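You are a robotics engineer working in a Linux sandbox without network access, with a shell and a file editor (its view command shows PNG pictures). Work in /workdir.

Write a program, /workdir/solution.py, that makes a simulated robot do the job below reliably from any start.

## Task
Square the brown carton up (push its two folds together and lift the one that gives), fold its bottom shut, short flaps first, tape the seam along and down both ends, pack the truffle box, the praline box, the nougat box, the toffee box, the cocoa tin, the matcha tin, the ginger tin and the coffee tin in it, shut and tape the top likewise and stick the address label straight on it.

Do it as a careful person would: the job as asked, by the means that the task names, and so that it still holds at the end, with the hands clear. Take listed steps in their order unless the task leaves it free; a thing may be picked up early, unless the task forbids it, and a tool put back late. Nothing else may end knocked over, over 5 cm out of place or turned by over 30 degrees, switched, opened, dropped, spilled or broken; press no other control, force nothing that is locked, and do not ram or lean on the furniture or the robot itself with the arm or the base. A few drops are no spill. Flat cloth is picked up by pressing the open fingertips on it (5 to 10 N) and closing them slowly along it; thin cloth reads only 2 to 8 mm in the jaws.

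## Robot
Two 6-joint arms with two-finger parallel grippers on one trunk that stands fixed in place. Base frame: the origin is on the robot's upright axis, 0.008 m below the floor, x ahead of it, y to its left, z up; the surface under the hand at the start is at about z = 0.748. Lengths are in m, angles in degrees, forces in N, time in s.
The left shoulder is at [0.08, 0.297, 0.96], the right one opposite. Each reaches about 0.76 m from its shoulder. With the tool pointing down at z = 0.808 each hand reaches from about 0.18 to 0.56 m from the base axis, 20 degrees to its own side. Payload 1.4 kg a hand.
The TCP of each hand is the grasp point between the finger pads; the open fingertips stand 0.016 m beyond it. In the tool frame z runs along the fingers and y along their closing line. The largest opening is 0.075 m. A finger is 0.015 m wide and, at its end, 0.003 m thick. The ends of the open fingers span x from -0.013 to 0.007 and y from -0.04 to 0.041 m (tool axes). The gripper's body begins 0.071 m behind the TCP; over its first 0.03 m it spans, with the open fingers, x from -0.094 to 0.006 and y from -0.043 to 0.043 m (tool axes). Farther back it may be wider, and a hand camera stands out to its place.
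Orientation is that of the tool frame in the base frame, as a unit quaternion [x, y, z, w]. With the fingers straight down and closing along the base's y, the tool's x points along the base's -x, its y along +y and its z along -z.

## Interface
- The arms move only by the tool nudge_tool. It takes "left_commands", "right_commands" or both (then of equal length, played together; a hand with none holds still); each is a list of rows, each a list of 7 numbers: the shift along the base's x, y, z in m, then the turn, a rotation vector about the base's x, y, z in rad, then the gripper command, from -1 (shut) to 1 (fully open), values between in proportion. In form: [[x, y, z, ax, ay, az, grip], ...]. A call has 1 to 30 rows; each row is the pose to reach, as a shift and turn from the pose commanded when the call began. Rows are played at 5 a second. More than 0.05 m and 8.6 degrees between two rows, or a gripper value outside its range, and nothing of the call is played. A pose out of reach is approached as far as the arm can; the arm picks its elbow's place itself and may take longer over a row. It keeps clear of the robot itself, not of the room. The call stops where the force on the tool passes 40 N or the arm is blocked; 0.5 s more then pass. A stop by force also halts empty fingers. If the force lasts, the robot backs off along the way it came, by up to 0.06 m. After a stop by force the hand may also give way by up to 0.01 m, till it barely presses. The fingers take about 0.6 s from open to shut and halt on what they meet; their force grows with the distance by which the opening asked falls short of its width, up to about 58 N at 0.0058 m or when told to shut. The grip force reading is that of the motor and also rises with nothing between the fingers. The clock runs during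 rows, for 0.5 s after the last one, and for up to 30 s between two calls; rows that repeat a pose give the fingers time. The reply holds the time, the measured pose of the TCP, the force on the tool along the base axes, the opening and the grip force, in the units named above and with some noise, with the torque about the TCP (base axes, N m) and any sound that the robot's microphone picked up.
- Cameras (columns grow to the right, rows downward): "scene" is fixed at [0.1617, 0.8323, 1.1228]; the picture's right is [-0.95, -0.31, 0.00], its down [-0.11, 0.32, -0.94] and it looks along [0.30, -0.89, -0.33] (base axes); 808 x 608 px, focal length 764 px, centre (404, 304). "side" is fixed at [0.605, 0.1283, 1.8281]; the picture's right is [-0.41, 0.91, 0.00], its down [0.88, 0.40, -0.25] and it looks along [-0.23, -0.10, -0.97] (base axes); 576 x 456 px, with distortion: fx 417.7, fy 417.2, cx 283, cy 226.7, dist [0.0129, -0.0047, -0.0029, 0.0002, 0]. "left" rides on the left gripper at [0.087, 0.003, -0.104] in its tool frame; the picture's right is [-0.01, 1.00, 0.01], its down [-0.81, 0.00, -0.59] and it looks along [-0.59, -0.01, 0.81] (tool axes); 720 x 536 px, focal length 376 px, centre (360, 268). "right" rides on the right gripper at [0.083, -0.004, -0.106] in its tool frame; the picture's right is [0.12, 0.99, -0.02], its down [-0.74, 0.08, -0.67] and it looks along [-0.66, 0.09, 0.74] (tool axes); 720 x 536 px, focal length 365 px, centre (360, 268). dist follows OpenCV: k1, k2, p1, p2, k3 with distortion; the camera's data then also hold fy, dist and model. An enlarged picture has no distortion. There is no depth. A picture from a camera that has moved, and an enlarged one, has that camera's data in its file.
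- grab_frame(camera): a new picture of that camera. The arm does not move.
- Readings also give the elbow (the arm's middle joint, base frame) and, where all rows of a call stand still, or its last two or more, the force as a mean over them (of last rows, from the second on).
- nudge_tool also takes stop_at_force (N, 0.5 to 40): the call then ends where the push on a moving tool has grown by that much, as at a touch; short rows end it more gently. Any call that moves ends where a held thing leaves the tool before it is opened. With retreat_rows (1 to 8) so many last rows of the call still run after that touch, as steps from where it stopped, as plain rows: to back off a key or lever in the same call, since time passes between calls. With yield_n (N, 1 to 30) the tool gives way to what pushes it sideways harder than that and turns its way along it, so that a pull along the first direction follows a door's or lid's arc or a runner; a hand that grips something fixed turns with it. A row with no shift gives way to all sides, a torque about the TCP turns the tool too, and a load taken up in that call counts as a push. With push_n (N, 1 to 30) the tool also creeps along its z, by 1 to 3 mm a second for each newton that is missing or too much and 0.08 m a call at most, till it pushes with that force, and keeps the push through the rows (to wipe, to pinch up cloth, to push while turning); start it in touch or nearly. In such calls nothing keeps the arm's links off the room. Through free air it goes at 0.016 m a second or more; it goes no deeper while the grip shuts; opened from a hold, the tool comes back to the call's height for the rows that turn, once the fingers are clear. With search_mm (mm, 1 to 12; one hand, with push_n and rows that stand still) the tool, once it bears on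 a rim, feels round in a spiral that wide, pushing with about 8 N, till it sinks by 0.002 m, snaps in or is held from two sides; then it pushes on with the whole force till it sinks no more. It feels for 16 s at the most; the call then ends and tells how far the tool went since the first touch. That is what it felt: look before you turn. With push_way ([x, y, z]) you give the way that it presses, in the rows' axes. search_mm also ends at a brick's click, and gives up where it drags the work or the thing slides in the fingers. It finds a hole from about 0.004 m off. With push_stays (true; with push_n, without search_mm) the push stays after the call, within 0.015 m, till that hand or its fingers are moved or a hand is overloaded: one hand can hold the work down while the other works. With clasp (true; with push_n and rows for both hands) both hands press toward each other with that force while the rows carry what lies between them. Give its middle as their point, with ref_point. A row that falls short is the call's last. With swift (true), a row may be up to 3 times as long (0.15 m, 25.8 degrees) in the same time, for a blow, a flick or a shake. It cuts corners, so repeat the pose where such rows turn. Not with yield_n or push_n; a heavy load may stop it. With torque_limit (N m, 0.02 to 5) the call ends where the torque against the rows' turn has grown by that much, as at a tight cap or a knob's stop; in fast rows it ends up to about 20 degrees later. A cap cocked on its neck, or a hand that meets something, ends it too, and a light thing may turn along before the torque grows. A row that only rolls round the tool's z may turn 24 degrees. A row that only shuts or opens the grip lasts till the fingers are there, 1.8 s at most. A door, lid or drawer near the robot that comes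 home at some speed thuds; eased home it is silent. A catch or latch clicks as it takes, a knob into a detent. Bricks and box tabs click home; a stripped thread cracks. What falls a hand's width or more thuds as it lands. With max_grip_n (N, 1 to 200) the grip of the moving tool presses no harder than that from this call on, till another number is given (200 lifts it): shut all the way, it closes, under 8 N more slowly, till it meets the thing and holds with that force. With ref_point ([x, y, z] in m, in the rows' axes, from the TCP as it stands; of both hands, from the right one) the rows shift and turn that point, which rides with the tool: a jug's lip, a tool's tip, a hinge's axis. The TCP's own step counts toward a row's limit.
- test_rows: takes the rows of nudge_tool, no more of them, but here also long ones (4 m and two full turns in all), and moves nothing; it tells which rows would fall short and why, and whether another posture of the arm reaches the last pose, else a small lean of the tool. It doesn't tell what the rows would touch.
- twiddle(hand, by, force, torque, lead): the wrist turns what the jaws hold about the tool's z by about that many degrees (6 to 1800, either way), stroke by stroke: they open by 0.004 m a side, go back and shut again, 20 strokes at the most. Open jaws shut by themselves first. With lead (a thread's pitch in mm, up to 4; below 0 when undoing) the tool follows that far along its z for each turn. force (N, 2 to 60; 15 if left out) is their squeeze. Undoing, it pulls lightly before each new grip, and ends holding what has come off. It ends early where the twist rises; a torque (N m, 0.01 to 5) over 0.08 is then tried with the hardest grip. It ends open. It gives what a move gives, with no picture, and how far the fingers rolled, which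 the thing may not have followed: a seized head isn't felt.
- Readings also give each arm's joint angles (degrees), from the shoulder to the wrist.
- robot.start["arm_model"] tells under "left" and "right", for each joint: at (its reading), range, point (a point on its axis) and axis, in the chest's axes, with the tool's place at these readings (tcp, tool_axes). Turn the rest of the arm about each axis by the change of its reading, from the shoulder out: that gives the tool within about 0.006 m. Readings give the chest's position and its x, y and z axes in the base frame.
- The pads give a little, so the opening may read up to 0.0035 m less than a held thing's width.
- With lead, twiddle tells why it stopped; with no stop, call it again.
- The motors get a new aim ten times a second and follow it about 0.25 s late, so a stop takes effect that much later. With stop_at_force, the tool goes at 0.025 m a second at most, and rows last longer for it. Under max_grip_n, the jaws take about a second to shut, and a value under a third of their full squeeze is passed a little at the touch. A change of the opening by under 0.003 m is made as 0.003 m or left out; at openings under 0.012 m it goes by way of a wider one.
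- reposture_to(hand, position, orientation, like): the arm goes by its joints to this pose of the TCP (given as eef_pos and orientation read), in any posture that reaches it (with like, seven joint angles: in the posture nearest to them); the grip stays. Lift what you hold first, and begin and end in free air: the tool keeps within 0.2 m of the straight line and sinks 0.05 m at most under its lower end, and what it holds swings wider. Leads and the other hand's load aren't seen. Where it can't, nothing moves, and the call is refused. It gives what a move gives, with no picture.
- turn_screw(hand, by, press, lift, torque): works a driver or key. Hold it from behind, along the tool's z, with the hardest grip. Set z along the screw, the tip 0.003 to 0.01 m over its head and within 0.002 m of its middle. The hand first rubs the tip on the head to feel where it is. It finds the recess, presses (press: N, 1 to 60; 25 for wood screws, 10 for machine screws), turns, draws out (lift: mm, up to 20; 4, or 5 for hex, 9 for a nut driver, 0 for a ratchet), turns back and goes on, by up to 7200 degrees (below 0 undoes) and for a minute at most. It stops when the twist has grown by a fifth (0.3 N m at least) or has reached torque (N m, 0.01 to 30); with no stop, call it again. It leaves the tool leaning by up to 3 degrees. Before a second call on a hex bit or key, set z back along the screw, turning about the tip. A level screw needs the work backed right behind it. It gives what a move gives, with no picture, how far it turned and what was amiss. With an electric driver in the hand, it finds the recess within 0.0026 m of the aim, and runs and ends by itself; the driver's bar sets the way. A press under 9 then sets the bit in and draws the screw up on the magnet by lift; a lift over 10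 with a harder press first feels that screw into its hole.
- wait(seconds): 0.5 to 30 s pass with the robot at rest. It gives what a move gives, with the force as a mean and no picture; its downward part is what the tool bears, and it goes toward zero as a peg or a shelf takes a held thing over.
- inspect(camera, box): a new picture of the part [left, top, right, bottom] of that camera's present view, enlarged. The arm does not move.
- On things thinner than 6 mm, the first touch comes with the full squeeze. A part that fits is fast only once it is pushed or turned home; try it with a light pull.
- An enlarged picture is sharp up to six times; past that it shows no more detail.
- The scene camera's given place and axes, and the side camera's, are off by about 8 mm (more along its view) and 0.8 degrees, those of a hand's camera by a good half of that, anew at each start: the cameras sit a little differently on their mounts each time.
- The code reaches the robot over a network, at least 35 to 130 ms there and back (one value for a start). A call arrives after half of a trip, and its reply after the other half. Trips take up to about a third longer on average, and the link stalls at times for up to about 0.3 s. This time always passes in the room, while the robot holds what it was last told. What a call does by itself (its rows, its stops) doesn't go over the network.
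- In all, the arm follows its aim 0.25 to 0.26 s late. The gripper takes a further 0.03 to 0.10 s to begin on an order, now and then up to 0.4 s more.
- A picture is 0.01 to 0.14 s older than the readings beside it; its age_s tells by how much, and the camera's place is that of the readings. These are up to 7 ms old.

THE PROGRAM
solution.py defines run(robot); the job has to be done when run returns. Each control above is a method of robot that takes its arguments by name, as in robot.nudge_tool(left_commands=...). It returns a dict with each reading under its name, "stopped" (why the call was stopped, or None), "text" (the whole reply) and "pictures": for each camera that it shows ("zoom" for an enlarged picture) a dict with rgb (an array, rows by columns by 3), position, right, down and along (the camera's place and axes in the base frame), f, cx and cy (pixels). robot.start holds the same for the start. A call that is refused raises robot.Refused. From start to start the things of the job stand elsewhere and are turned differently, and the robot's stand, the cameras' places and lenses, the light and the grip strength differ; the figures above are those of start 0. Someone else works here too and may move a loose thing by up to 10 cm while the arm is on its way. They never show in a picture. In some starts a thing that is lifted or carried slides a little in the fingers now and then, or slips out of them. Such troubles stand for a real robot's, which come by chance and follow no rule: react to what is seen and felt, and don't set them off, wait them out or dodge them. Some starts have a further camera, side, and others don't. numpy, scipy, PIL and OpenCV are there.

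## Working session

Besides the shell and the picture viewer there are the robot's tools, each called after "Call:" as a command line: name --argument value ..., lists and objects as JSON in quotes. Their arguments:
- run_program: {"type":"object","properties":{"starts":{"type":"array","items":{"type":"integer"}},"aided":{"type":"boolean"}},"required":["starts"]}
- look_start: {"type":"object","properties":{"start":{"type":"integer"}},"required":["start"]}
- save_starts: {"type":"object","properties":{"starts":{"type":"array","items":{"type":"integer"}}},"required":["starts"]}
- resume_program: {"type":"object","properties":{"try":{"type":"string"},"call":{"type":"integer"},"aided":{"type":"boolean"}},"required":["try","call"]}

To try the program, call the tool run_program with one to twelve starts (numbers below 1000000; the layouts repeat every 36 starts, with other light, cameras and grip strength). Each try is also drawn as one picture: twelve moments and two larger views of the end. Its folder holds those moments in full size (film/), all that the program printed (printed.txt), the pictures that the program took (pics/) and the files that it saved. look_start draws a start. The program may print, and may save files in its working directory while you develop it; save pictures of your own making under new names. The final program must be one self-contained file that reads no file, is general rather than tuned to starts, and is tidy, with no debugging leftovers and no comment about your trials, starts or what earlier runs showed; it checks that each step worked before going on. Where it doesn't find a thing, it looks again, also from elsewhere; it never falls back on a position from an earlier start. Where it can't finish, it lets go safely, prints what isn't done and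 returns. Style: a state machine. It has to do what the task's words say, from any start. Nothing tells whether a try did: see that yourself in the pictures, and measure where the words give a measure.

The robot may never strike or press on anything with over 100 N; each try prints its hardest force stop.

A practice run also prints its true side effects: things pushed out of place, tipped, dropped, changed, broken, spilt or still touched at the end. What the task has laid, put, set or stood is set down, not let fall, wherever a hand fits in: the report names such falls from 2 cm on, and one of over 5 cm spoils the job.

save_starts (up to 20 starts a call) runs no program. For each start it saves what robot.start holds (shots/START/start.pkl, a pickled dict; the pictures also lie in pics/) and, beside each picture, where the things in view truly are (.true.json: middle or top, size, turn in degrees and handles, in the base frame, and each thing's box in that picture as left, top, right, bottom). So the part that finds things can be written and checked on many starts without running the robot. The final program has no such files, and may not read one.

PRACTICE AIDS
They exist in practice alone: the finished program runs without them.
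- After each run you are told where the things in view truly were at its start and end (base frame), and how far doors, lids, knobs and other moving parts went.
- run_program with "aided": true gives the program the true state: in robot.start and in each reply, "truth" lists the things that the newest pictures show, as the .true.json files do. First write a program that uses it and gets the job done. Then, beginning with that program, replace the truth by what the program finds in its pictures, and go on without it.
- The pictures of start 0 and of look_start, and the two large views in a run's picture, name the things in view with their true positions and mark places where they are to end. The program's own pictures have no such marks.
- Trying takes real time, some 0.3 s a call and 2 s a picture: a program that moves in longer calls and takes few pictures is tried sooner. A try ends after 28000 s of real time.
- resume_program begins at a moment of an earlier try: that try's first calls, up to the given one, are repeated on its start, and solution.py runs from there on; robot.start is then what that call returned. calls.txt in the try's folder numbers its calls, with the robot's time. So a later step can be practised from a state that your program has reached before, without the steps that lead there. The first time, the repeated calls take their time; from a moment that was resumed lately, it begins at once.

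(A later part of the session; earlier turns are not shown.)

Call:
run_program --starts '[36,40,41,42,47,43,44,46,48,49,52,53]' --aided true

```text
start 36: the program ran to its end; ended at 1740 s after 1036 calls; force stops 0; side effects: none; picture: runs/105_start36/film.png
truly, at the start (base frame, m): brown carton middle [0.387, 0.045, 0.749], turned -89.0 degrees; truffle box middle [0.423, 0.256, 0.766], turned -152.0 degrees; brown carton inside top [0.343, 0.044, 0.831], turned -89.0 degrees; praline box middle [0.329, 0.382, 0.766], turned 79.0 degrees; nougat box middle [0.602, 0.26, 0.766], turned 83.0 degrees; toffee box middle [0.51, 0.197, 0.766], turned -107.0 degrees; cocoa tin middle [0.322, 0.272, 0.766], turned 84.0 degrees; matcha tin middle [0.476, 0.336, 0.766], turned -6.0 degrees; ginger tin middle [0.392, 0.38, 0.766], turned 173.0 degrees; coffee tin middle [0.311, 0.206, 0.766], turned 79.0 degrees; address label middle [0.366, -0.559, 0.823], turned -68.0 degrees; brown carton front bottom flap middle [0.296, 0.043, 0.749], turned to 0.0 degrees (shut 90.0, open 0.0); brown carton back bottom flap middle [0.3, -0.117, 0.759], turned to 0.0 degrees (shut 90.0, open 0.0); brown carton left bottom flap middle [0.299, 0.078, 0.756], turned to 0.0 degrees (shut 90.0, open 0.0); brown carton right bottom flap middle [0.305, -0.152, 0.752], turned to -0.0 degrees (shut 90.0, open 0.0); brown carton back wall middle [0.391, -0.115, 0.759], turned to 178.0 degrees (shut 90.0, open 0.0)
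truly, at the end (base frame, m): brown carton middle [0.372, -0.206, 0.8], turned 128.0 degrees; truffle box middle [0.494, -0.138, 0.772], turned 129.0 degrees; brown carton inside top [0.437, -0.156, 0.755], turned 128.0 degrees; praline box middle [0.375, -0.168, 0.772], turned -142.0 degrees; nougat box middle [0.405, -0.208, 0.771], turned 38.0 degrees; toffee box middle [0.463, -0.099, 0.772], turned 39.0 degrees; cocoa tin middle [0.419, -0.134, 0.772], turned -150.0 degrees; matcha tin middle [0.467, -0.126, 0.808], turned -138.0 degrees; ginger tin middle [0.451, -0.171, 0.772], turned 120.0 degrees; coffee tin middle [0.405, -0.185, 0.808], turned 128.0 degrees; address label middle [0.466, -0.131, 0.853], turned 39.0 degrees; red tape gun middle [0.384, -0.375, 0.777], turned -11.0 degrees; label feeder middle [0.396, -0.546, 0.785], turned -68.0 degrees; brown carton front top flap middle [0.404, -0.181, 0.851], turned to 90.2 degrees (shut 90.0, open 0.0); brown carton left top flap middle [0.48, -0.215, 0.846], turned to 90.8 degrees (shut 90.0, open 0.0); brown carton left wall middle [0.506, -0.246, 0.8], turned to 87.6 degrees (shut 90.0, open 0.0)
truly, parts that move: brown carton front bottom flap turns from 90 (shut) to 0 (open) degrees: 0 at the start, -0.7 to 90.3 on the way, 90 at the end; brown carton back bottom flap turns from 90 (shut) to 0 (open) degrees: 0 at the start, -12.1 to 90.4 on the way, 90 at the end; brown carton left bottom flap turns from 90 (shut) to 0 (open) degrees: 0 at the start, 0 to 154.9 on the way, 89.7 at the end; brown carton right bottom flap turns from 90 (shut) to 0 (open) degrees: -0 at the start, -0.5 to 160.6 on the way, 89.7 at the end; brown carton back wall turns from 90 (shut) to 0 (open) degrees: 178 at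 the start, 84.5 to 178 on the way, 92.4 at the end; brown carton right wall turns from 90 (shut) to 0 (open) degrees: 2 at the start, 2 to 135 on the way, 87.6 at the end; brown carton back top flap turns from 90 (shut) to 0 (open) degrees: 0 at the start, -1.2 to 90.3 on the way, 90.3 at the end; brown carton right top flap turns from 90 (shut) to 0 (open) degrees: -0 at the start, -0 to 159.9 on the way, 91.2 at the end
done 7 {} 1036

start 40: the program ran to its end; ended at 1763 s after 1035 calls; force stops 0; side effects: none; picture: runs/105_start40/film.png
truly, at the start (base frame, m): brown carton middle [0.301, 0.094, 0.746], turned -84.0 degrees; truffle box middle [0.481, 0.352, 0.762], turned -178.0 degrees; brown carton inside top [0.256, 0.089, 0.828], turned -84.0 degrees; praline box middle [0.505, 0.199, 0.762], turned -62.0 degrees; nougat box middle [0.338, 0.275, 0.762], turned -19.0 degrees; toffee box middle [0.587, 0.025, 0.762], turned 1.0 degrees; cocoa tin middle [0.219, 0.486, 0.763], turned -165.0 degrees; matcha tin middle [0.244, 0.326, 0.763], turned 145.0 degrees; ginger tin middle [0.319, 0.452, 0.763], turned -37.0 degrees; coffee tin middle [0.584, 0.222, 0.763], turned 26.0 degrees; address label middle [0.561, -0.49, 0.819], turned -95.0 degrees; brown carton back wall middle [0.318, -0.065, 0.756], turned to 178.0 degrees (shut 90.0, open 0.0); brown carton back bottom flap middle [0.227, -0.075, 0.756], turned to 0.0 degrees (shut 90.0, open 0.0); brown carton front bottom flap middle [0.21, 0.084, 0.746], turned to 0.0 degrees (shut 90.0, open 0.0); brown carton left wall middle [0.297, 0.129, 0.753], turned to 2.0 degrees (shut 90.0, open 0.0); brown carton left bottom flap middle [0.21, 0.12, 0.753], turned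 to 0.0 degrees (shut 90.0, open 0.0)
truly, at the end (base frame, m): brown carton middle [0.432, -0.132, 0.797], turned 136.0 degrees; truffle box middle [0.542, -0.047, 0.768], turned 48.0 degrees; brown carton inside top [0.489, -0.073, 0.752], turned 136.0 degrees; praline box middle [0.43, -0.095, 0.768], turned 47.0 degrees; nougat box middle [0.505, -0.013, 0.768], turned 48.0 degrees; toffee box middle [0.466, -0.13, 0.768], turned -43.0 degrees; cocoa tin middle [0.462, -0.105, 0.805], turned -17.0 degrees; matcha tin middle [0.516, -0.046, 0.805], turned 31.0 degrees; ginger tin middle [0.47, -0.054, 0.769], turned 101.0 degrees; coffee tin middle [0.505, -0.088, 0.769], turned -15.0 degrees; address label middle [0.456, -0.106, 0.849], turned 46.0 degrees; red tape gun middle [0.485, -0.318, 0.773], turned 39.0 degrees; label feeder middle [0.594, -0.492, 0.782], turned -95.0 degrees; brown carton front top flap middle [0.46, -0.102, 0.847], turned to 90.4 degrees (shut 90.0, open 0.0); brown carton left top flap middle [0.54, -0.125, 0.836], turned to 100.8 degrees (shut 90.0, open 0.0); brown carton left wall middle [0.57, -0.152, 0.797], turned to 87.6 degrees (shut 90.0, open 0.0)
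truly, parts that move: brown carton back wall turns from 90 (shut) to 0 (open) degrees: 178 at the start, 50.7 to 178 on the way, 92.4 at the end; brown carton back bottom flap turns from 90 (shut) to 0 (open) degrees: 0 at the start, -15.4 to 90.3 on the way, 90 at the end; brown carton front bottom flap turns from 90 (shut) to 0 (open) degrees: 0 at the start, 0 to 90.3 on the way, 90 at the end; brown carton left wall turns from 90 (shut) to 0 (open) degrees: 2 at the start, 2 to 135 on the way, 87.6 at the end; brown carton left bottom flap turns from 90 (shut) to 0 (open) degrees: 0 at the start, -0.3 to 157.6 on the way, 89.7 at the end; brown carton back top flap turns from 90 (shut) to 0 (open) degrees: 0 at the start, -8.8 to 90.4 on the way, 90.3 at the end; brown carton left top flap turns from 90 (shut) to 0 (open) degrees: 0 at the start, -1.1 to 172 on the way, 100.8 at the end; brown carton front top flap turns from 90 (shut) to 0 (open) degrees: 0 at the start, -2.6 to 90.5 on the way, 90.4 at the end
done 7 {('square', 0, 0): 1} 1035

start 41: the program ran to its end; ended at 1690 s after 1011 calls; force stops 0; side effects: none; picture: runs/105_start41/film.png
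truly, at the start (base frame, m): brown carton middle [0.413, 0.124, 0.743], turned -80.0 degrees; truffle box middle [0.667, 0.134, 0.759], turned -105.0 degrees; brown carton inside top [0.369, 0.117, 0.824], turned -80.0 degrees; praline box middle [0.439, 0.347, 0.759], turned 172.0 degrees; nougat box middle [0.626, 0.333, 0.759], turned -166.0 degrees; toffee box middle [0.535, 0.306, 0.759], turned 132.0 degrees; cocoa tin middle [0.518, 0.44, 0.759], turned -21.0 degrees; matcha tin middle [0.344, 0.298, 0.759], turned -44.0 degrees; ginger tin middle [0.368, 0.441, 0.759], turned -100.0 degrees; coffee tin middle [0.568, 0.549, 0.759], turned -145.0 degrees; address label middle [0.431, -0.444, 0.816], turned -85.0 degrees; brown carton back bottom flap middle [0.35, -0.049, 0.752], turned to 0.0 degrees (shut 90.0, open 0.0); brown carton front bottom flap middle [0.323, 0.109, 0.743], turned to 0.0 degrees (shut 90.0, open 0.0); brown carton right bottom flap middle [0.36, -0.083, 0.746], turned to -0.0 degrees (shut 90.0, open 0.0); brown carton left bottom flap middle [0.321, 0.144, 0.749], turned to 0.0 degrees (shut 90.0, open 0.0); brown carton back wall middle [0.44, -0.033, 0.752], turned to 178.0 degrees (shut 90.0, open 0.0)
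truly, at the end (base frame, m): brown carton middle [0.522, -0.105, 0.793], turned -74.0 degrees; truffle box middle [0.383, -0.124, 0.765], turned -74.0 degrees; brown carton inside top [0.443, -0.127, 0.749], turned -74.0 degrees; praline box middle [0.491, -0.091, 0.765], turned -162.0 degrees; nougat box middle [0.504, -0.139, 0.765], turned 108.0 degrees; toffee box middle [0.397, -0.172, 0.765], turned 16.0 degrees; cocoa tin middle [0.408, -0.149, 0.801], turned -52.0 degrees; matcha tin middle [0.453, -0.155, 0.766], turned -117.0 degrees; ginger tin middle [0.484, -0.12, 0.801], turned 167.0 degrees; coffee tin middle [0.439, -0.109, 0.765], turned -45.0 degrees; address label middle [0.405, -0.149, 0.846], turned 15.0 degrees; label feeder middle [0.464, -0.441, 0.778], turned -85.0 degrees; brown carton right top flap middle [0.463, -0.204, 0.839], turned to 91.2 degrees (shut 90.0, open 0.0); brown carton right wall middle [0.476, -0.243, 0.793], turned to 87.7 degrees (shut 90.0, open 0.0); brown carton back top flap middle [0.405, -0.144, 0.844], turned to 90.2 degrees (shut 90.0, open 0.0); brown carton back wall middle [0.366, -0.155, 0.793], turned to 92.3 degrees (shut 90.0, open 0.0)
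truly, parts that move: brown carton back bottom flap turns from 90 (shut) to 0 (open) degrees: 0 at the start, -14.9 to 90.3 on the way, 90 at the end; brown carton front bottom flap turns from 90 (shut) to 0 (open) degrees: 0 at the start, -1.4 to 90.4 on the way, 90 at the end; brown carton right bottom flap turns from 90 (shut) to 0 (open) degrees: -0 at the start, -0.1 to 155.2 on the way, 89.7 at the end; brown carton left bottom flap turns from 90 (shut) to 0 (open) degrees: 0 at the start, 0 to 161.3 on the way, 89.7 at the end; brown carton back wall turns from 90 (shut) to 0 (open) degrees: 178 at the start, 85.3 to 178 on the way, 92.3 at the end; brown carton right wall turns from 90 (shut) to 0 (open) degrees: 2 at the start, 2 to 128.8 on the way, 87.7 at the end; brown carton right top flap turns from 90 (shut) to 0 (open) degrees: -0 at the start, -1.8 to 160.3 on the way, 91.2 at the end; brown carton left wall turns from 90 (shut) to 0 (open) degrees: 2 at the start, 2 to 135 on the way, 87.7 at the end
done 7 {('prepare', 0, 0): 1} 1011

start 42: the program ran to its end; ended at 1603 s after 978 calls; force stops 0; side effects: none; picture: runs/105_start42/film.png
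truly, at the start (base frame, m): brown carton middle [0.475, 0.042, 0.732], turned -93.0 degrees; truffle box middle [0.379, 0.253, 0.749], turned 99.0 degrees; brown carton inside top [0.43, 0.044, 0.814], turned -93.0 degrees; praline box middle [0.463, 0.225, 0.749], turned 119.0 degrees; nougat box middle [0.461, 0.377, 0.749], turned 124.0 degrees; toffee box middle [0.684, 0.054, 0.749], turned 64.0 degrees; cocoa tin middle [0.732, 0.276, 0.749], turned -48.0 degrees; matcha tin middle [0.421, 0.498, 0.749], turned -51.0 degrees; ginger tin middle [0.646, 0.256, 0.749], turned -78.0 degrees; coffee tin middle [0.509, 0.304, 0.749], turned 39.0 degrees; address label middle [0.41, -0.497, 0.806], turned -57.0 degrees; brown carton back bottom flap middle [0.375, -0.113, 0.742], turned to 0.0 degrees (shut 90.0, open 0.0); brown carton right bottom flap middle [0.377, -0.148, 0.735], turned to -0.0 degrees (shut 90.0, open 0.0); brown carton front bottom flap middle [0.383, 0.046, 0.732], turned to 0.0 degrees (shut 90.0, open 0.0); brown carton left bottom flap middle [0.389, 0.081, 0.739], turned to 0.0 degrees (shut 90.0, open 0.0); brown carton back wall middle [0.467, -0.118, 0.742], turned to 178.0 degrees (shut 90.0, open 0.0)
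truly, at the end (base frame, m): brown carton middle [0.537, -0.071, 0.783], turned -44.0 degrees; truffle box middle [0.428, -0.158, 0.755], turned -134.0 degrees; praline box middle [0.541, -0.11, 0.755], turned 47.0 degrees; nougat box middle [0.463, -0.193, 0.755], turned 46.0 degrees; toffee box middle [0.505, -0.076, 0.754], turned 137.0 degrees; cocoa tin middle [0.456, -0.162, 0.791], turned 67.0 degrees; matcha tin middle [0.499, -0.15, 0.755], turned -93.0 degrees; ginger tin middle [0.467, -0.113, 0.755], turned 49.0 degrees; coffee tin middle [0.511, -0.101, 0.791], turned -87.0 degrees; address label middle [0.452, -0.168, 0.836], turned 46.0 degrees; label feeder middle [0.438, -0.479, 0.768], turned -57.0 degrees; brown carton back wall middle [0.429, -0.194, 0.783], turned to 92.4 degrees (shut 90.0, open 0.0); brown carton back top flap middle [0.457, -0.164, 0.833], turned to 90.4 degrees (shut 90.0, open 0.0); brown carton right top flap middle [0.537, -0.187, 0.825], turned to 96.5 degrees (shut 90.0, open 0.0); red tape gun middle [0.563, -0.311, 0.76], turned 2.0 degrees; brown carton right wall middle [0.567, -0.214, 0.783], turned to 87.6 degrees (shut 90.0, open 0.0)
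truly, parts that move: brown carton back bottom flap turns from 90 (shut) to 0 (open) degrees: 0 at the start, -14.6 to 90.3 on the way, 90 at the end; brown carton right bottom flap turns from 90 (shut) to 0 (open) degrees: -0 at the start, -0.2 to 153.9 on the way, 89.7 at the end; brown carton front bottom flap turns from 90 (shut) to 0 (open) degrees: 0 at the start, -0.9 to 90.4 on the way, 90 at the end; brown carton left bottom flap turns from 90 (shut) to 0 (open) degrees: 0 at the start, -0.2 to 162.7 on the way, 89.7 at the end; brown carton back wall turns from 90 (shut) to 0 (open) degrees: 178 at the start, 87 to 178 on the way, 92.4 at the end; brown carton right wall turns from 90 (shut) to 0 (open) degrees: 2 at the start, 2 to 131.5 on the way, 87.6 at the end; brown carton left wall turns from 90 (shut) to 0 (open) degrees: 2 at the start, 2 to 134.4 on the way, 87.6 at the end; brown carton left top flap turns from 90 (shut) to 0 (open) degrees: 0 at the start, -0.8 to 164.9 on the way, 95.6 at the end
done 7 {} 978

start 47: the program ran to its end; ended at 1683 s after 1002 calls; force stops 0; side effects: none; picture: runs/105_start47/film.png
truly, at the start (base frame, m): brown carton middle [0.445, 0.038, 0.742], turned -58.0 degrees; truffle box middle [0.548, 0.347, 0.759], turned -94.0 degrees; brown carton inside top [0.407, 0.015, 0.824], turned -58.0 degrees; praline box middle [0.689, 0.426, 0.759], turned -59.0 degrees; nougat box middle [0.347, 0.268, 0.759], turned 143.0 degrees; toffee box middle [0.678, 0.21, 0.759], turned 73.0 degrees; cocoa tin middle [0.502, 0.237, 0.759], turned -22.0 degrees; matcha tin middle [0.703, 0.059, 0.759], turned 21.0 degrees; ginger tin middle [0.473, 0.487, 0.759], turned 123.0 degrees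; coffee tin middle [0.608, 0.159, 0.759], turned 38.0 degrees; address label middle [0.676, -0.488, 0.816], turned -64.0 degrees; brown carton left bottom flap middle [0.352, 0.022, 0.749], turned to 0.0 degrees (shut 90.0, open 0.0); brown carton front bottom flap middle [0.367, -0.01, 0.742], turned to 0.0 degrees (shut 90.0, open 0.0); brown carton left wall middle [0.426, 0.068, 0.749], turned to 2.0 degrees (shut 90.0, open 0.0); brown carton back bottom flap middle [0.451, -0.146, 0.752], turned to 0.0 degrees (shut 90.0, open 0.0); brown carton left top flap middle [0.501, 0.114, 0.749], turned to 0.0 degrees (shut 90.0, open 0.0)
truly, at the end (base frame, m): brown carton middle [0.439, -0.187, 0.793], turned 135.0 degrees; truffle box middle [0.472, -0.185, 0.764], turned 135.0 degrees; brown carton inside top [0.497, -0.13, 0.748], turned 135.0 degrees; praline box middle [0.551, -0.103, 0.765], turned -134.0 degrees; nougat box middle [0.516, -0.068, 0.765], turned -135.0 degrees; toffee box middle [0.437, -0.15, 0.765], turned 135.0 degrees; cocoa tin middle [0.463, -0.154, 0.801], turned -26.0 degrees; matcha tin middle [0.475, -0.108, 0.765], turned 151.0 degrees; ginger tin middle [0.522, -0.095, 0.801], turned -62.0 degrees; coffee tin middle [0.512, -0.14, 0.765], turned -11.0 degrees; address label middle [0.466, -0.16, 0.846], turned 46.0 degrees; brown carton front top flap middle [0.468, -0.159, 0.844], turned to 90.3 degrees (shut 90.0, open 0.0); brown carton left top flap middle [0.548, -0.182, 0.837], turned to 94.2 degrees (shut 90.0, open 0.0); brown carton left wall middle [0.578, -0.21, 0.793], turned to 87.6 degrees (shut 90.0, open 0.0); brown carton front bottom flap middle [0.468, -0.159, 0.742], turned to 90.0 degrees (shut 90.0, open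 0.0); brown carton right top flap middle [0.442, -0.072, 0.838], turned to 92.4 degrees (shut 90.0, open 0.0)
truly, parts that move: brown carton left bottom flap turns from 90 (shut) to 0 (open) degrees: 0 at the start, -0.1 to 155.2 on the way, 89.7 at the end; brown carton front bottom flap turns from 90 (shut) to 0 (open) degrees: 0 at the start, 0 to 90.3 on the way, 90 at the end; brown carton left wall turns from 90 (shut) to 0 (open) degrees: 2 at the start, 2 to 133.5 on the way, 87.6 at the end; brown carton back bottom flap turns from 90 (shut) to 0 (open) degrees: 0 at the start, -12.5 to 90.3 on the way, 90 at the end; brown carton left top flap turns from 90 (shut) to 0 (open) degrees: 0 at the start, -1.1 to 162.6 on the way, 94.2 at the end; brown carton right bottom flap turns from 90 (shut) to 0 (open) degrees: -0 at the start, -0.6 to 156.6 on the way, 89.8 at the end; brown carton back wall turns from 90 (shut) to 0 (open) degrees: 178 at the start, 86 to 178 on the way, 92.4 at the end; brown carton right wall turns from 90 (shut) to 0 (open) degrees: 2 at the start, 2 to 135 on the way, 87.6 at the end
done 7 {('gather', 3, 0): 2, ('pack', 3, 2): 1, ('fold', 4, 8): 1} 1002

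start 43: the program ran to its end; ended at 1677 s after 1015 calls; force stops 0; side effects: none; picture: runs/105_start43/film.png
truly, at the start (base frame, m): brown carton middle [0.381, -0.001, 0.742], turned -94.0 degrees; truffle box middle [0.674, 0.153, 0.758], turned 167.0 degrees; brown carton inside top [0.336, 0.002, 0.824], turned -94.0 degrees; praline box middle [0.503, 0.156, 0.758], turned -96.0 degrees; nougat box middle [0.436, 0.255, 0.758], turned -73.0 degrees; toffee box middle [0.352, 0.26, 0.758], turned 101.0 degrees; cocoa tin middle [0.524, 0.266, 0.759], turned -10.0 degrees; matcha tin middle [0.577, 0.128, 0.759], turned -74.0 degrees; ginger tin middle [0.581, 0.327, 0.759], turned -170.0 degrees; coffee tin middle [0.663, 0.321, 0.759], turned 106.0 degrees; address label middle [0.433, -0.543, 0.815], turned -126.0 degrees; brown carton back bottom flap middle [0.278, -0.154, 0.752], turned to 0.0 degrees (shut 90.0, open 0.0); brown carton front bottom flap middle [0.29, 0.005, 0.742], turned to 0.0 degrees (shut 90.0, open 0.0); brown carton left bottom flap middle [0.296, 0.04, 0.749], turned to 0.0 degrees (shut 90.0, open 0.0); brown carton right bottom flap middle [0.28, -0.189, 0.745], turned to -0.0 degrees (shut 90.0, open 0.0); brown carton back wall middle [0.369, -0.161, 0.752], turned to 178.0 degrees (shut 90.0, open 0.0)
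truly, at the end (base frame, m): brown carton middle [0.439, -0.193, 0.793], turned 132.0 degrees; truffle box middle [0.523, -0.079, 0.764], turned -138.0 degrees; brown carton inside top [0.5, -0.139, 0.748], turned 132.0 degrees; praline box middle [0.557, -0.117, 0.764], turned -138.0 degrees; nougat box middle [0.472, -0.192, 0.764], turned -137.0 degrees; toffee box middle [0.44, -0.155, 0.765], turned -136.0 degrees; cocoa tin middle [0.473, -0.168, 0.8], turned 34.0 degrees; matcha tin middle [0.486, -0.114, 0.765], turned 53.0 degrees; ginger tin middle [0.517, -0.153, 0.765], turned 145.0 degrees; coffee tin middle [0.528, -0.106, 0.801], turned -20.0 degrees; address label middle [0.464, -0.17, 0.845], turned 42.0 degrees; red tape gun middle [0.428, -0.362, 0.769], turned -16.0 degrees; label feeder middle [0.459, -0.562, 0.778], turned -126.0 degrees; brown carton front top flap middle [0.469, -0.166, 0.843], turned to 90.4 degrees (shut 90.0, open 0.0); brown carton left top flap middle [0.548, -0.194, 0.836], turned to 95.4 degrees (shut 90.0, open 0.0); brown carton left wall middle [0.576, -0.223, 0.793], turned to 87.6 degrees (shut 90.0, open 0.0)
truly, parts that move: brown carton back bottom flap turns from 90 (shut) to 0 (open) degrees: 0 at the start, -16.8 to 90.3 on the way, 90 at the end; brown carton front bottom flap turns from 90 (shut) to 0 (open) degrees: 0 at the start, -1.9 to 90.4 on the way, 90 at the end; brown carton left bottom flap turns from 90 (shut) to 0 (open) degrees: 0 at the start, -0.1 to 163.8 on the way, 89.7 at the end; brown carton right bottom flap turns from 90 (shut) to 0 (open) degrees: -0 at the start, -0.1 to 155.2 on the way, 89.8 at the end; brown carton back wall turns from 90 (shut) to 0 (open) degrees: 178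 at the start, 86.4 to 178 on the way, 92.4 at the end; brown carton right wall turns from 90 (shut) to 0 (open) degrees: 2 at the start, 2 to 130.2 on the way, 87.6 at the end; brown carton back top flap turns from 90 (shut) to 0 (open) degrees: 0 at the start, -9.3 to 90.4 on the way, 90.3 at the end; brown carton right top flap turns from 90 (shut) to 0 (open) degrees: -0 at the start, -0 to 163 on the way, 94.4 at the end
done 7 {('tape', 2, 0): 1} 1015

start 44: the program ran to its end; ended at 912 s after 569 calls; force stops 0; side effects: none; picture: runs/105_start44/film.png
truly, at the start (base frame, m): brown carton middle [0.399, 0.064, 0.74], turned -88.0 degrees; truffle box middle [0.6, 0.08, 0.756], turned -122.0 degrees; brown carton inside top [0.354, 0.063, 0.821], turned -88.0 degrees; praline box middle [0.437, 0.245, 0.756], turned 19.0 degrees; nougat box middle [0.423, 0.346, 0.756], turned 177.0 degrees; toffee box middle [0.564, 0.366, 0.756], turned -136.0 degrees; cocoa tin middle [0.559, 0.254, 0.756], turned 16.0 degrees; matcha tin middle [0.376, 0.425, 0.756], turned -114.0 degrees; ginger tin middle [0.499, 0.442, 0.756], turned -62.0 degrees; coffee tin middle [0.357, 0.261, 0.756], turned -71.0 degrees; address label middle [0.607, -0.437, 0.813], turned -118.0 degrees; brown carton back bottom flap middle [0.313, -0.099, 0.749], turned to 0.0 degrees (shut 90.0, open 0.0); brown carton front bottom flap middle [0.308, 0.061, 0.74], turned to 0.0 degrees (shut 90.0, open 0.0); brown carton left bottom flap middle [0.31, 0.096, 0.746], turned to 0.0 degrees (shut 90.0, open 0.0); brown carton right bottom flap middle [0.318, -0.134, 0.742], turned to -0.0 degrees (shut 90.0, open 0.0); brown carton back wall middle [0.404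, -0.096, 0.749], turned to 178.0 degrees (shut 90.0, open 0.0)
truly, at the end (base frame, m): brown carton middle [0.445, 0.051, 0.856], turned -177.0 degrees; truffle box middle [0.43, 0.522, 0.756], turned -150.0 degrees; brown carton inside top [0.366, 0.003, 0.853], turned -177.0 degrees; praline box middle [0.328, 0.516, 0.756], turned 39.0 degrees; nougat box middle [0.423, 0.346, 0.756], turned 177.0 degrees; toffee box middle [0.564, 0.366, 0.756], turned -136.0 degrees; cocoa tin middle [0.297, 0.424, 0.756], turned 44.0 degrees; matcha tin middle [0.376, 0.425, 0.756], turned -114.0 degrees; ginger tin middle [0.499, 0.442, 0.756], turned -62.0 degrees; coffee tin middle [0.333, 0.353, 0.756], turned -62.0 degrees; address label middle [0.608, -0.439, 0.813], turned -120.0 degrees; brown carton right top flap middle [0.354, 0.134, 0.973], turned to 0.2 degrees (shut 90.0, open 0.0); brown carton back top flap middle [0.274, 0.134, 0.856], turned to -4.1 degrees (shut 90.0, open 0.0); brown carton front top flap middle [0.436, 0.142, 0.856], turned to 6.4 degrees (shut 90.0, open 0.0); brown carton right wall middle [0.359, 0.047, 0.973], turned to 87.6 degrees (shut 90.0, open 0.0); red tape gun middle [0.566, -0.3, 0.767], turned 44.0 degrees
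truly, parts that move: brown carton back bottom flap turns from 90 (shut) to 0 (open) degrees: 0 at the start, -11.1 to 90.3 on the way, 90.3 at the end; brown carton front bottom flap turns from 90 (shut) to 0 (open) degrees: 0 at the start, 0 to 90.4 on the way, 90.3 at the end; brown carton left bottom flap turns from 90 (shut) to 0 (open) degrees: 0 at the start, -0.1 to 163.9 on the way, 94.7 at the end; brown carton right bottom flap turns from 90 (shut) to 0 (open) degrees: -0 at the start, -0 to 155.8 on the way, 90 at the end; brown carton back wall turns from 90 (shut) to 0 (open) degrees: 178 at the start, 85.5 to 178 on the way, 92.4 at the end; brown carton right wall turns from 90 (shut) to 0 (open) degrees: 2 at the start, 2 to 128.7 on the way, 87.6 at the end; brown carton back top flap turns from 90 (shut) to 0 (open) degrees: 0 at the start, -4.1 to 0 on the way, -4.1 at the end; brown carton left wall turns from 90 (shut) to 0 (open) degrees: 2 at the start, 2 to 135 on the way, 87.6 at the end
done 3 {('set_up', 3, 0): 1, ('take_stock', 3, 0): 6} 569

start 46: the program ran to its end; ended at 912 s after 572 calls; force stops 0; side effects: none; picture: runs/105_start46/film.png
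truly, at the start (base frame, m): brown carton middle [0.46, 0.055, 0.749], turned -106.0 degrees; truffle box middle [0.579, 0.232, 0.765], turned -113.0 degrees; brown carton inside top [0.417, 0.067, 0.831], turned -106.0 degrees; praline box middle [0.667, 0.122, 0.765], turned 25.0 degrees; nougat box middle [0.604, 0.381, 0.765], turned 164.0 degrees; toffee box middle [0.453, 0.398, 0.765], turned -33.0 degrees; cocoa tin middle [0.467, 0.235, 0.766], turned 67.0 degrees; matcha tin middle [0.664, 0.214, 0.766], turned 126.0 degrees; ginger tin middle [0.639, -0.02, 0.766], turned 118.0 degrees; coffee tin middle [0.536, 0.469, 0.766], turned -29.0 degrees; address label middle [0.586, -0.502, 0.822], turned -94.0 degrees; brown carton back bottom flap middle [0.328, -0.073, 0.759], turned to 0.0 degrees (shut 90.0, open 0.0); brown carton front bottom flap middle [0.373, 0.081, 0.749], turned to 0.0 degrees (shut 90.0, open 0.0); brown carton back wall middle [0.415, -0.099, 0.759], turned to 178.0 degrees (shut 90.0, open 0.0); brown carton left bottom flap middle [0.386, 0.113, 0.756], turned to 0.0 degrees (shut 90.0, open 0.0); brown carton left wall middle [0.47, 0.089, 0.756], turned to 2.0 degrees (shut 90.0, open 0.0)
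truly, at the end (base frame, m): brown carton middle [0.46, -0.031, 0.866], turned -178.0 degrees; truffle box middle [0.579, 0.232, 0.765], turned -113.0 degrees; brown carton inside top [0.377, 0.011, 0.869], turned -178.0 degrees; praline box middle [0.521, 0.349, 0.765], turned 37.0 degrees; nougat box middle [0.432, 0.32, 0.765], turned 94.0 degrees; toffee box middle [0.453, 0.398, 0.765], turned -33.0 degrees; cocoa tin middle [0.374, 0.482, 0.766], turned 102.0 degrees; matcha tin middle [0.447, 0.51, 0.766], turned 153.0 degrees; ginger tin middle [0.359, 0.358, 0.766], turned 133.0 degrees; coffee tin middle [0.536, 0.469, 0.766], turned -29.0 degrees; address label middle [0.586, -0.502, 0.822], turned -94.0 degrees; brown carton left bottom flap middle [0.381, 0.014, 0.942], turned to 90.0 degrees (shut 90.0, open 0.0); brown carton left wall middle [0.383, -0.033, 0.983], turned to 87.6 degrees (shut 90.0, open 0.0); brown carton front bottom flap middle [0.418, 0.019, 0.867], turned to 90.3 degrees (shut 90.0, open 0.0); brown carton left top flap middle [0.386, -0.12, 0.983], turned to -0.8 degrees (shut 90.0, open 0.0); brown carton back bottom flap middle [0.336, 0.016, 0.864], turned to 90.2 degrees (shut 90.0, open 0.0)
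truly, parts that move: brown carton back bottom flap turns from 90 (shut) to 0 (open) degrees: 0 at the start, -14.9 to 90.3 on the way, 90.2 at the end; brown carton front bottom flap turns from 90 (shut) to 0 (open) degrees: 0 at the start, 0 to 90.3 on the way, 90.3 at the end; brown carton back wall turns from 90 (shut) to 0 (open) degrees: 178 at the start, 49.2 to 178 on the way, 92.4 at the end; brown carton left bottom flap turns from 90 (shut) to 0 (open) degrees: 0 at the start, -0.3 to 157.2 on the way, 90 at the end; brown carton left wall turns from 90 (shut) to 0 (open) degrees: 2 at the start, 2 to 135 on the way, 87.6 at the end; brown carton back top flap turns from 90 (shut) to 0 (open) degrees: 0 at the start, 0 to 1.3 on the way, 1.3 at the end; brown carton right bottom flap turns from 90 (shut) to 0 (open) degrees: -0 at the start, -0.2 to 156.3 on the way, 90.9 at the end; brown carton right wall turns from 90 (shut) to 0 (open) degrees: 2 at the start, 2 to 130.8 on the way, 87.6 at the end
done 3 {('tape', 2, 0): 1, ('turn_over', 3, 0): 1, ('take_stock', 3, 0): 6, ('return_gun', 3, 0): 1} 572

start 48: the program ran to its end; ended at 1518 s after 967 calls; force stops 0; side effects: none; picture: runs/105_start48/film.png
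truly, at the start (base frame, m): brown carton middle [0.379, 0.053, 0.742], turned -83.0 degrees; truffle box middle [0.455, 0.445, 0.759], turned -166.0 degrees; brown carton inside top [0.335, 0.047, 0.824], turned -83.0 degrees; praline box middle [0.591, 0.024, 0.759], turned -43.0 degrees; nougat box middle [0.401, 0.324, 0.759], turned -133.0 degrees; toffee box middle [0.54, 0.26, 0.759], turned 123.0 degrees; cocoa tin middle [0.328, 0.31, 0.759], turned -127.0 degrees; matcha tin middle [0.279, 0.258, 0.759], turned -133.0 degrees; ginger tin middle [0.392, 0.237, 0.759], turned -34.0 degrees; coffee tin middle [0.254, 0.455, 0.759], turned -88.0 degrees; address label middle [0.4, -0.512, 0.816], turned -47.0 degrees; label feeder middle [0.424, -0.489, 0.778], turned -47.0 degrees; red tape gun middle [0.478, -0.292, 0.77], turned -8.0 degrees; brown carton right bottom flap middle [0.315, -0.151, 0.745], turned to -0.0 degrees (shut 90.0, open 0.0); brown carton right wall middle [0.402, -0.141, 0.745], turned to 2.0 degrees (shut 90.0, open 0.0); brown carton back bottom flap middle [0.307, -0.117, 0.752], turned to 0.0 degrees (shut 90.0, open 0.0)
truly, at the end (base frame, m): brown carton middle [0.423, -0.163, 0.793], turned 132.0 degrees; truffle box middle [0.541, -0.087, 0.765], turned 133.0 degrees; brown carton inside top [0.484, -0.108, 0.749], turned 132.0 degrees; praline box middle [0.423, -0.124, 0.765], turned 42.0 degrees; nougat box middle [0.456, -0.161, 0.764], turned 132.0 degrees; toffee box middle [0.507, -0.049, 0.764], turned -48.0 degrees; cocoa tin middle [0.511, -0.081, 0.801], turned 170.0 degrees; matcha tin middle [0.465, -0.086, 0.765], turned -47.0 degrees; ginger tin middle [0.456, -0.136, 0.801], turned 84.0 degrees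; coffee tin middle [0.497, -0.124, 0.765], turned -76.0 degrees; address label middle [0.451, -0.139, 0.846], turned 42.0 degrees; label feeder middle [0.424, -0.489, 0.778], turned -47.0 degrees; red tape gun middle [0.502, -0.307, 0.77], turned -9.0 degrees; brown carton front top flap middle [0.454, -0.135, 0.844], turned to 90.2 degrees (shut 90.0, open 0.0); brown carton left top flap middle [0.532, -0.163, 0.839], turned to 90.8 degrees (shut 90.0, open 0.0); brown carton left wall middle [0.56, -0.192, 0.793], turned to 87.6 degrees (shut 90.0, open 0.0)
truly, parts that move: brown carton right bottom flap turns from 90 (shut) to 0 (open) degrees: -0 at the start, -0.1 to 154.6 on the way, 89.7 at the end; brown carton right wall turns from 90 (shut) to 0 (open) degrees: 2 at the start, 2 to 128.1 on the way, 87.6 at the end; brown carton back bottom flap turns from 90 (shut) to 0 (open) degrees: 0 at the start, -10.5 to 90.3 on the way, 90 at the end; brown carton back wall turns from 90 (shut) to 0 (open) degrees: 178 at the start, 84.7 to 178 on the way, 92.4 at the end; brown carton front bottom flap turns from 90 (shut) to 0 (open) degrees: 0 at the start, -0.3 to 90.3 on the way, 90 at the end; brown carton back top flap turns from 90 (shut) to 0 (open) degrees: 0 at the start, -7.8 to 90.4 on the way, 90.3 at the end; brown carton left bottom flap turns from 90 (shut) to 0 (open) degrees: 0 at the start, -0.5 to 160.4 on the way, 89.7 at the end; brown carton left wall turns from 90 (shut) to 0 (open) degrees: 2 at the start, 2 to 135 on the way, 87.6 at the end
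done 7 {('pack', 3, 5): 1} 967

start 49: the program ran to its end; ended at 1831 s after 1114 calls; force stops 0; side effects: none; picture: runs/105_start49/film.png
truly, at the start (base frame, m): brown carton middle [0.472, 0.015, 0.739], turned -73.0 degrees; truffle box middle [0.499, 0.23, 0.755], turned -81.0 degrees; brown carton inside top [0.43, 0.002, 0.821], turned -73.0 degrees; praline box middle [0.59, 0.281, 0.755], turned 136.0 degrees; nougat box middle [0.77, 0.293, 0.755], turned -176.0 degrees; toffee box middle [0.419, 0.4, 0.755], turned -65.0 degrees; cocoa tin middle [0.416, 0.32, 0.756], turned 113.0 degrees; matcha tin middle [0.372, 0.225, 0.756], turned 33.0 degrees; ginger tin middle [0.636, 0.39, 0.756], turned -43.0 degrees; coffee tin middle [0.685, 0.083, 0.756], turned -105.0 degrees; address label middle [0.48, -0.481, 0.813], turned -77.0 degrees; label feeder middle [0.512, -0.474, 0.775], turned -77.0 degrees; brown carton right bottom flap middle [0.446, -0.197, 0.742], turned to -0.0 degrees (shut 90.0, open 0.0); brown carton back bottom flap middle [0.432, -0.164, 0.749], turned to 0.0 degrees (shut 90.0, open 0.0); red tape gun middle [0.553, -0.321, 0.766], turned 22.0 degrees; brown carton left wall middle [0.462, 0.049, 0.746], turned to 2.0 degrees (shut 90.0, open 0.0)
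truly, at the end (base frame, m): brown carton middle [0.534, -0.074, 0.79], turned -44.0 degrees; truffle box middle [0.538, -0.112, 0.762], turned -134.0 degrees; brown carton inside top [0.477, -0.132, 0.745], turned -44.0 degrees; praline box middle [0.458, -0.193, 0.761], turned 46.0 degrees; nougat box middle [0.423, -0.157, 0.762], turned -44.0 degrees; toffee box middle [0.502, -0.077, 0.761], turned 47.0 degrees; cocoa tin middle [0.464, -0.116, 0.762], turned -110.0 degrees; matcha tin middle [0.51, -0.105, 0.798], turned -62.0 degrees; ginger tin middle [0.499, -0.151, 0.762], turned -86.0 degrees; coffee tin middle [0.453, -0.165, 0.798], turned 14.0 degrees; address label middle [0.501, -0.106, 0.842], turned 49.0 degrees; label feeder middle [0.512, -0.474, 0.775], turned -77.0 degrees; brown carton back wall middle [0.425, -0.195, 0.79], turned to 92.4 degrees (shut 90.0, open 0.0); brown carton back top flap middle [0.453, -0.166, 0.84], turned to 90.3 degrees (shut 90.0, open 0.0); brown carton right top flap middle [0.533, -0.189, 0.833], turned to 95.7 degrees (shut 90.0, open 0.0); red tape gun middle [0.558, -0.325, 0.766], turned 19.0 degrees
truly, parts that move: brown carton right bottom flap turns from 90 (shut) to 0 (open) degrees: -0 at the start, -0.5 to 164 on the way, 89.7 at the end; brown carton back bottom flap turns from 90 (shut) to 0 (open) degrees: 0 at the start, -11.6 to 90.4 on the way, 90 at the end; brown carton left wall turns from 90 (shut) to 0 (open) degrees: 2 at the start, 2 to 128.8 on the way, 87.6 at the end; brown carton front bottom flap turns from 90 (shut) to 0 (open) degrees: 0 at the start, -2.9 to 90.3 on the way, 90 at the end; brown carton left bottom flap turns from 90 (shut) to 0 (open) degrees: 0 at the start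, 0 to 157 on the way, 89.7 at the end; brown carton back wall turns from 90 (shut) to 0 (open) degrees: 178 at the start, 84.7 to 178 on the way, 92.4 at the end; brown carton right wall turns from 90 (shut) to 0 (open) degrees: 2 at the start, 2 to 135 on the way, 87.6 at the end; brown carton left top flap turns from 90 (shut) to 0 (open) degrees: 0 at the start, -0.2 to 161.2 on the way, 92 at the end
done 7 {('prepare', 0, 0): 1, ('gather', 3, 0): 2, ('pack', 3, 2): 1} 1114

start 52: the program ran to its end; ended at 1562 s after 959 calls; force stops 0; side effects: none; picture: runs/105_start52/film.png
truly, at the start (base frame, m): brown carton middle [0.524, 0.122, 0.732], turned -88.0 degrees; truffle box middle [0.633, 0.481, 0.748], turned 115.0 degrees; brown carton inside top [0.479, 0.12, 0.814], turned -88.0 degrees; praline box middle [0.325, 0.273, 0.748], turned 4.0 degrees; nougat box middle [0.494, 0.364, 0.748], turned -11.0 degrees; toffee box middle [0.394, 0.357, 0.748], turned 31.0 degrees; cocoa tin middle [0.636, 0.35, 0.749], turned 40.0 degrees; matcha tin middle [0.447, 0.525, 0.749], turned 150.0 degrees; ginger tin middle [0.331, 0.178, 0.749], turned 91.0 degrees; coffee tin middle [0.318, 0.484, 0.749], turned -8.0 degrees; address label middle [0.513, -0.418, 0.805], turned -68.0 degrees; brown carton back bottom flap middle [0.438, -0.041, 0.741], turned to 0.0 degrees (shut 90.0, open 0.0); brown carton right bottom flap middle [0.443, -0.076, 0.735], turned to -0.0 degrees (shut 90.0, open 0.0); brown carton front bottom flap middle [0.433, 0.119, 0.732], turned to 0.0 degrees (shut 90.0, open 0.0); brown carton left bottom flap middle [0.435, 0.154, 0.739], turned to 0.0 degrees (shut 90.0, open 0.0); brown carton back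 wall middle [0.529, -0.038, 0.741], turned to 178.0 degrees (shut 90.0, open 0.0)
truly, at the end (base frame, m): brown carton middle [0.52, 0.025, 0.783], turned -43.0 degrees; truffle box middle [0.522, -0.012, 0.754], turned 48.0 degrees; brown carton inside top [0.464, -0.035, 0.738], turned -43.0 degrees; praline box middle [0.41, -0.062, 0.754], turned 137.0 degrees; nougat box middle [0.446, -0.095, 0.754], turned -133.0 degrees; toffee box middle [0.486, 0.022, 0.754], turned 138.0 degrees; cocoa tin middle [0.486, -0.051, 0.754], turned -9.0 degrees; matcha tin middle [0.491, -0.007, 0.79], turned -34.0 degrees; ginger tin middle [0.442, -0.072, 0.79], turned -149.0 degrees; coffee tin middle [0.448, -0.02, 0.755], turned 125.0 degrees; address label middle [0.439, -0.072, 0.835], turned 49.0 degrees; label feeder middle [0.544, -0.406, 0.768], turned -68.0 degrees; red tape gun middle [0.519, -0.228, 0.759], turned 3.0 degrees; brown carton back wall middle [0.413, -0.099, 0.783], turned to 92.4 degrees (shut 90.0, open 0.0); brown carton back top flap middle [0.441, -0.069, 0.833], turned to 90.3 degrees (shut 90.0, open 0.0); brown carton right top flap middle [0.521, -0.09, 0.826], turned to 95.1 degrees (shut 90.0, open 0.0)
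truly, parts that move: brown carton back bottom flap turns from 90 (shut) to 0 (open) degrees: 0 at the start, -10.6 to 90.3 on the way, 90 at the end; brown carton right bottom flap turns from 90 (shut) to 0 (open) degrees: -0 at the start, -0.4 to 155 on the way, 89.7 at the end; brown carton front bottom flap turns from 90 (shut) to 0 (open) degrees: 0 at the start, 0 to 90.4 on the way, 90 at the end; brown carton left bottom flap turns from 90 (shut) to 0 (open) degrees: 0 at the start, -0.8 to 159.6 on the way, 89.7 at the end; brown carton back wall turns from 90 (shut) to 0 (open) degrees: 178 at the start, 85.5 to 178 on the way, 92.4 at the end; brown carton left wall turns from 90 (shut) to 0 (open) degrees: 2 at the start, 2 to 135 on the way, 87.6 at the end; brown carton right wall turns from 90 (shut) to 0 (open) degrees: 2 at the start, 2 to 130.7 on the way, 87.6 at the end; brown carton left top flap turns from 90 (shut) to 0 (open) degrees: 0 at the start, -0.4 to 160.8 on the way, 92.9 at the end
done 7 {('pack', 3, 0): 1} 959

start 53: the program ran to its end; ended at 1581 s after 985 calls; force stops 0; side effects: none; picture: runs/105_start53/film.png
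truly, at the start (base frame, m): brown carton middle [0.413, 0.167, 0.748], turned -93.0 degrees; truffle box middle [0.431, 0.367, 0.765], turned 62.0 degrees; brown carton inside top [0.369, 0.169, 0.83], turned -93.0 degrees; praline box middle [0.475, 0.581, 0.765], turned -74.0 degrees; nougat box middle [0.336, 0.454, 0.765], turned 69.0 degrees; toffee box middle [0.558, 0.425, 0.765], turned 17.0 degrees; cocoa tin middle [0.62, 0.54, 0.765], turned 155.0 degrees; matcha tin middle [0.289, 0.508, 0.765], turned -33.0 degrees; ginger tin middle [0.623, 0.29, 0.765], turned -167.0 degrees; coffee tin middle [0.443, 0.471, 0.765], turned 75.0 degrees; address label middle [0.5, -0.354, 0.822], turned -88.0 degrees; brown carton back bottom flap middle [0.315, 0.011, 0.758], turned to 0.0 degrees (shut 90.0, open 0.0); brown carton right bottom flap middle [0.317, -0.024, 0.751], turned to -0.0 degrees (shut 90.0, open 0.0); brown carton back wall middle [0.406, 0.007, 0.758], turned to 178.0 degrees (shut 90.0, open 0.0); brown carton front bottom flap middle [0.322, 0.171, 0.748], turned to 0.0 degrees (shut 90.0, open 0.0); brown carton left bottom flap middle [0.327, 0.206, 0.755], turned to 0.0 degrees (shut 90.0, open 0.0)
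truly, at the end (base frame, m): brown carton middle [0.494, -0.008, 0.799], turned -46.0 degrees; praline box middle [0.494, -0.046, 0.771], turned -133.0 degrees; nougat box middle [0.459, -0.009, 0.771], turned -134.0 degrees; toffee box middle [0.413, -0.124, 0.77], turned 45.0 degrees; cocoa tin middle [0.427, -0.043, 0.771], turned -82.0 degrees; matcha tin middle [0.455, -0.084, 0.771], turned -126.0 degrees; ginger tin middle [0.465, -0.042, 0.807], turned 123.0 degrees; address label middle [0.409, -0.106, 0.852], turned 45.0 degrees; label feeder middle [0.533, -0.352, 0.784], turned -88.0 degrees; brown carton back wall middle [0.382, -0.127, 0.799], turned to 92.4 degrees (shut 90.0, open 0.0); brown carton back top flap middle [0.411, -0.099, 0.85], turned to 90.3 degrees (shut 90.0, open 0.0); brown carton right top flap middle [0.49, -0.123, 0.844], turned to 92.7 degrees (shut 90.0, open 0.0); brown carton right wall middle [0.52, -0.151, 0.799], turned to 87.6 degrees (shut 90.0, open 0.0); brown carton back bottom flap middle [0.411, -0.099, 0.748], turned to 90.0 degrees (shut 90.0, open 0.0)
truly, parts that move: brown carton back bottom flap turns from 90 (shut) to 0 (open) degrees: 0 at the start, -12 to 90.3 on the way, 90 at the end; brown carton right bottom flap turns from 90 (shut) to 0 (open) degrees: -0 at the start, -0.1 to 159 on the way, 89.7 at the end; brown carton back wall turns from 90 (shut) to 0 (open) degrees: 178 at the start, 45 to 178 on the way, 92.4 at the end; brown carton front bottom flap turns from 90 (shut) to 0 (open) degrees: 0 at the start, -1.1 to 90.3 on the way, 90 at the end; brown carton left bottom flap turns from 90 (shut) to 0 (open) degrees: 0 at the start, -0.1 to 155.6 on the way, 89.7 at the end; brown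 carton back top flap turns from 90 (shut) to 0 (open) degrees: 0 at the start, 0 to 90.4 on the way, 90.3 at the end; brown carton right wall turns from 90 (shut) to 0 (open) degrees: 2 at the start, 2 to 131.7 on the way, 87.6 at the end; brown carton right top flap turns from 90 (shut) to 0 (open) degrees: -0 at the start, -0.8 to 164.4 on the way, 92.7 at the end
done 7 {} 985
```

```bash
cd /workdir && for s in 44 46; do grep -n "" runs/105_start$s/log.txt | grep -A14 "gather -> turn_over" | cut -d: -f2- | cut -c1-150; echo; done
```

```text
= gather -> turn_over #403 641s cpu44
  #407 see 1.21 (454,-124,130) y-45 UP c88 f90/90/88/89 | T(452,-127,131) y-45 t90 c88 f96/91/90/90?
= turn_over -> turn_over #417 669s cpu49
  #422 see 1.20 (428,-128,130) y-74 UP c88 f90/90/88/90 | T(426,-130,131) y-74 t90 c88 f96/91/90/90?
= turn_over -> turn_over #430 696s cpu50
  #434 see 1.06 (398,-136,55) y-48 UP c90 f-2/1/2/1 | T(402,-140,131) y-48 t90 c88 f-0/91/90/90?
= turn_over -> set_up #434 702s cpu57
  #461 see 0.71 (366,110,54) y-87 UP c90 f1/1/-4/2 | T(365,42,118) y-177 t92 c88 f90/90/-4/90?
set_up: the carton is not to be made out
= set_up -> draw_back #461 746s cpu67
= draw_back -> take_stock #464 756s cpu67
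  #476 see 0.72 (366,109,54) y-87 UP c90 f1/1/-4/2 | T(365,42,118) y-177 t92 c88 f90/90/-4/90?
take_stock: the carton is not to be made out
= take_stock -> draw_back #476 768s cpu75
= draw_back -> take_stock #479 777s cpu75

= gather -> turn_over #427 694s cpu42
  #431 see 1.22 (454,-156,130) y-43 UP c88 f90/90/89/89 | T(453,-154,132) y-44 t90 c88 f90/91/90/90?
= turn_over -> turn_over #441 717s cpu46
  #446 see 1.21 (431,-126,130) y-75 UP c86 f90/90/89/89 | T(430,-126,132) y-75 t90 c88 f90/91/90/90?
= turn_over -> turn_over #454 743s cpu48
  #467 see 0.81 (403,-62,54) y-1 UP c90 f1/3/-3/1 | T(402,-85,125) y2 t88 c88 f1/1/1/-1?
turn_over: the carton is not to be made out
= turn_over -> draw_back #467 768s cpu67
= draw_back -> take_stock #470 780s cpu67
  #482 see 0.81 (408,-72,54) y2 UP c90 f1/3/-0/-1 | T(402,-85,125) y2 t88 c88 f1/1/1/-1?
take_stock: the carton is not to be made out
= take_stock -> draw_back #482 792s cpu75
= draw_back -> take_stock #485 800s cpu75
  #497 see 0.82 (373,-92,54) y-88 UP c90 f-4/1/4/-6 | T(402,-85,125) y2 t88 c88 f1/1/1/-1?
take_stock: the carton is not to be made out
```

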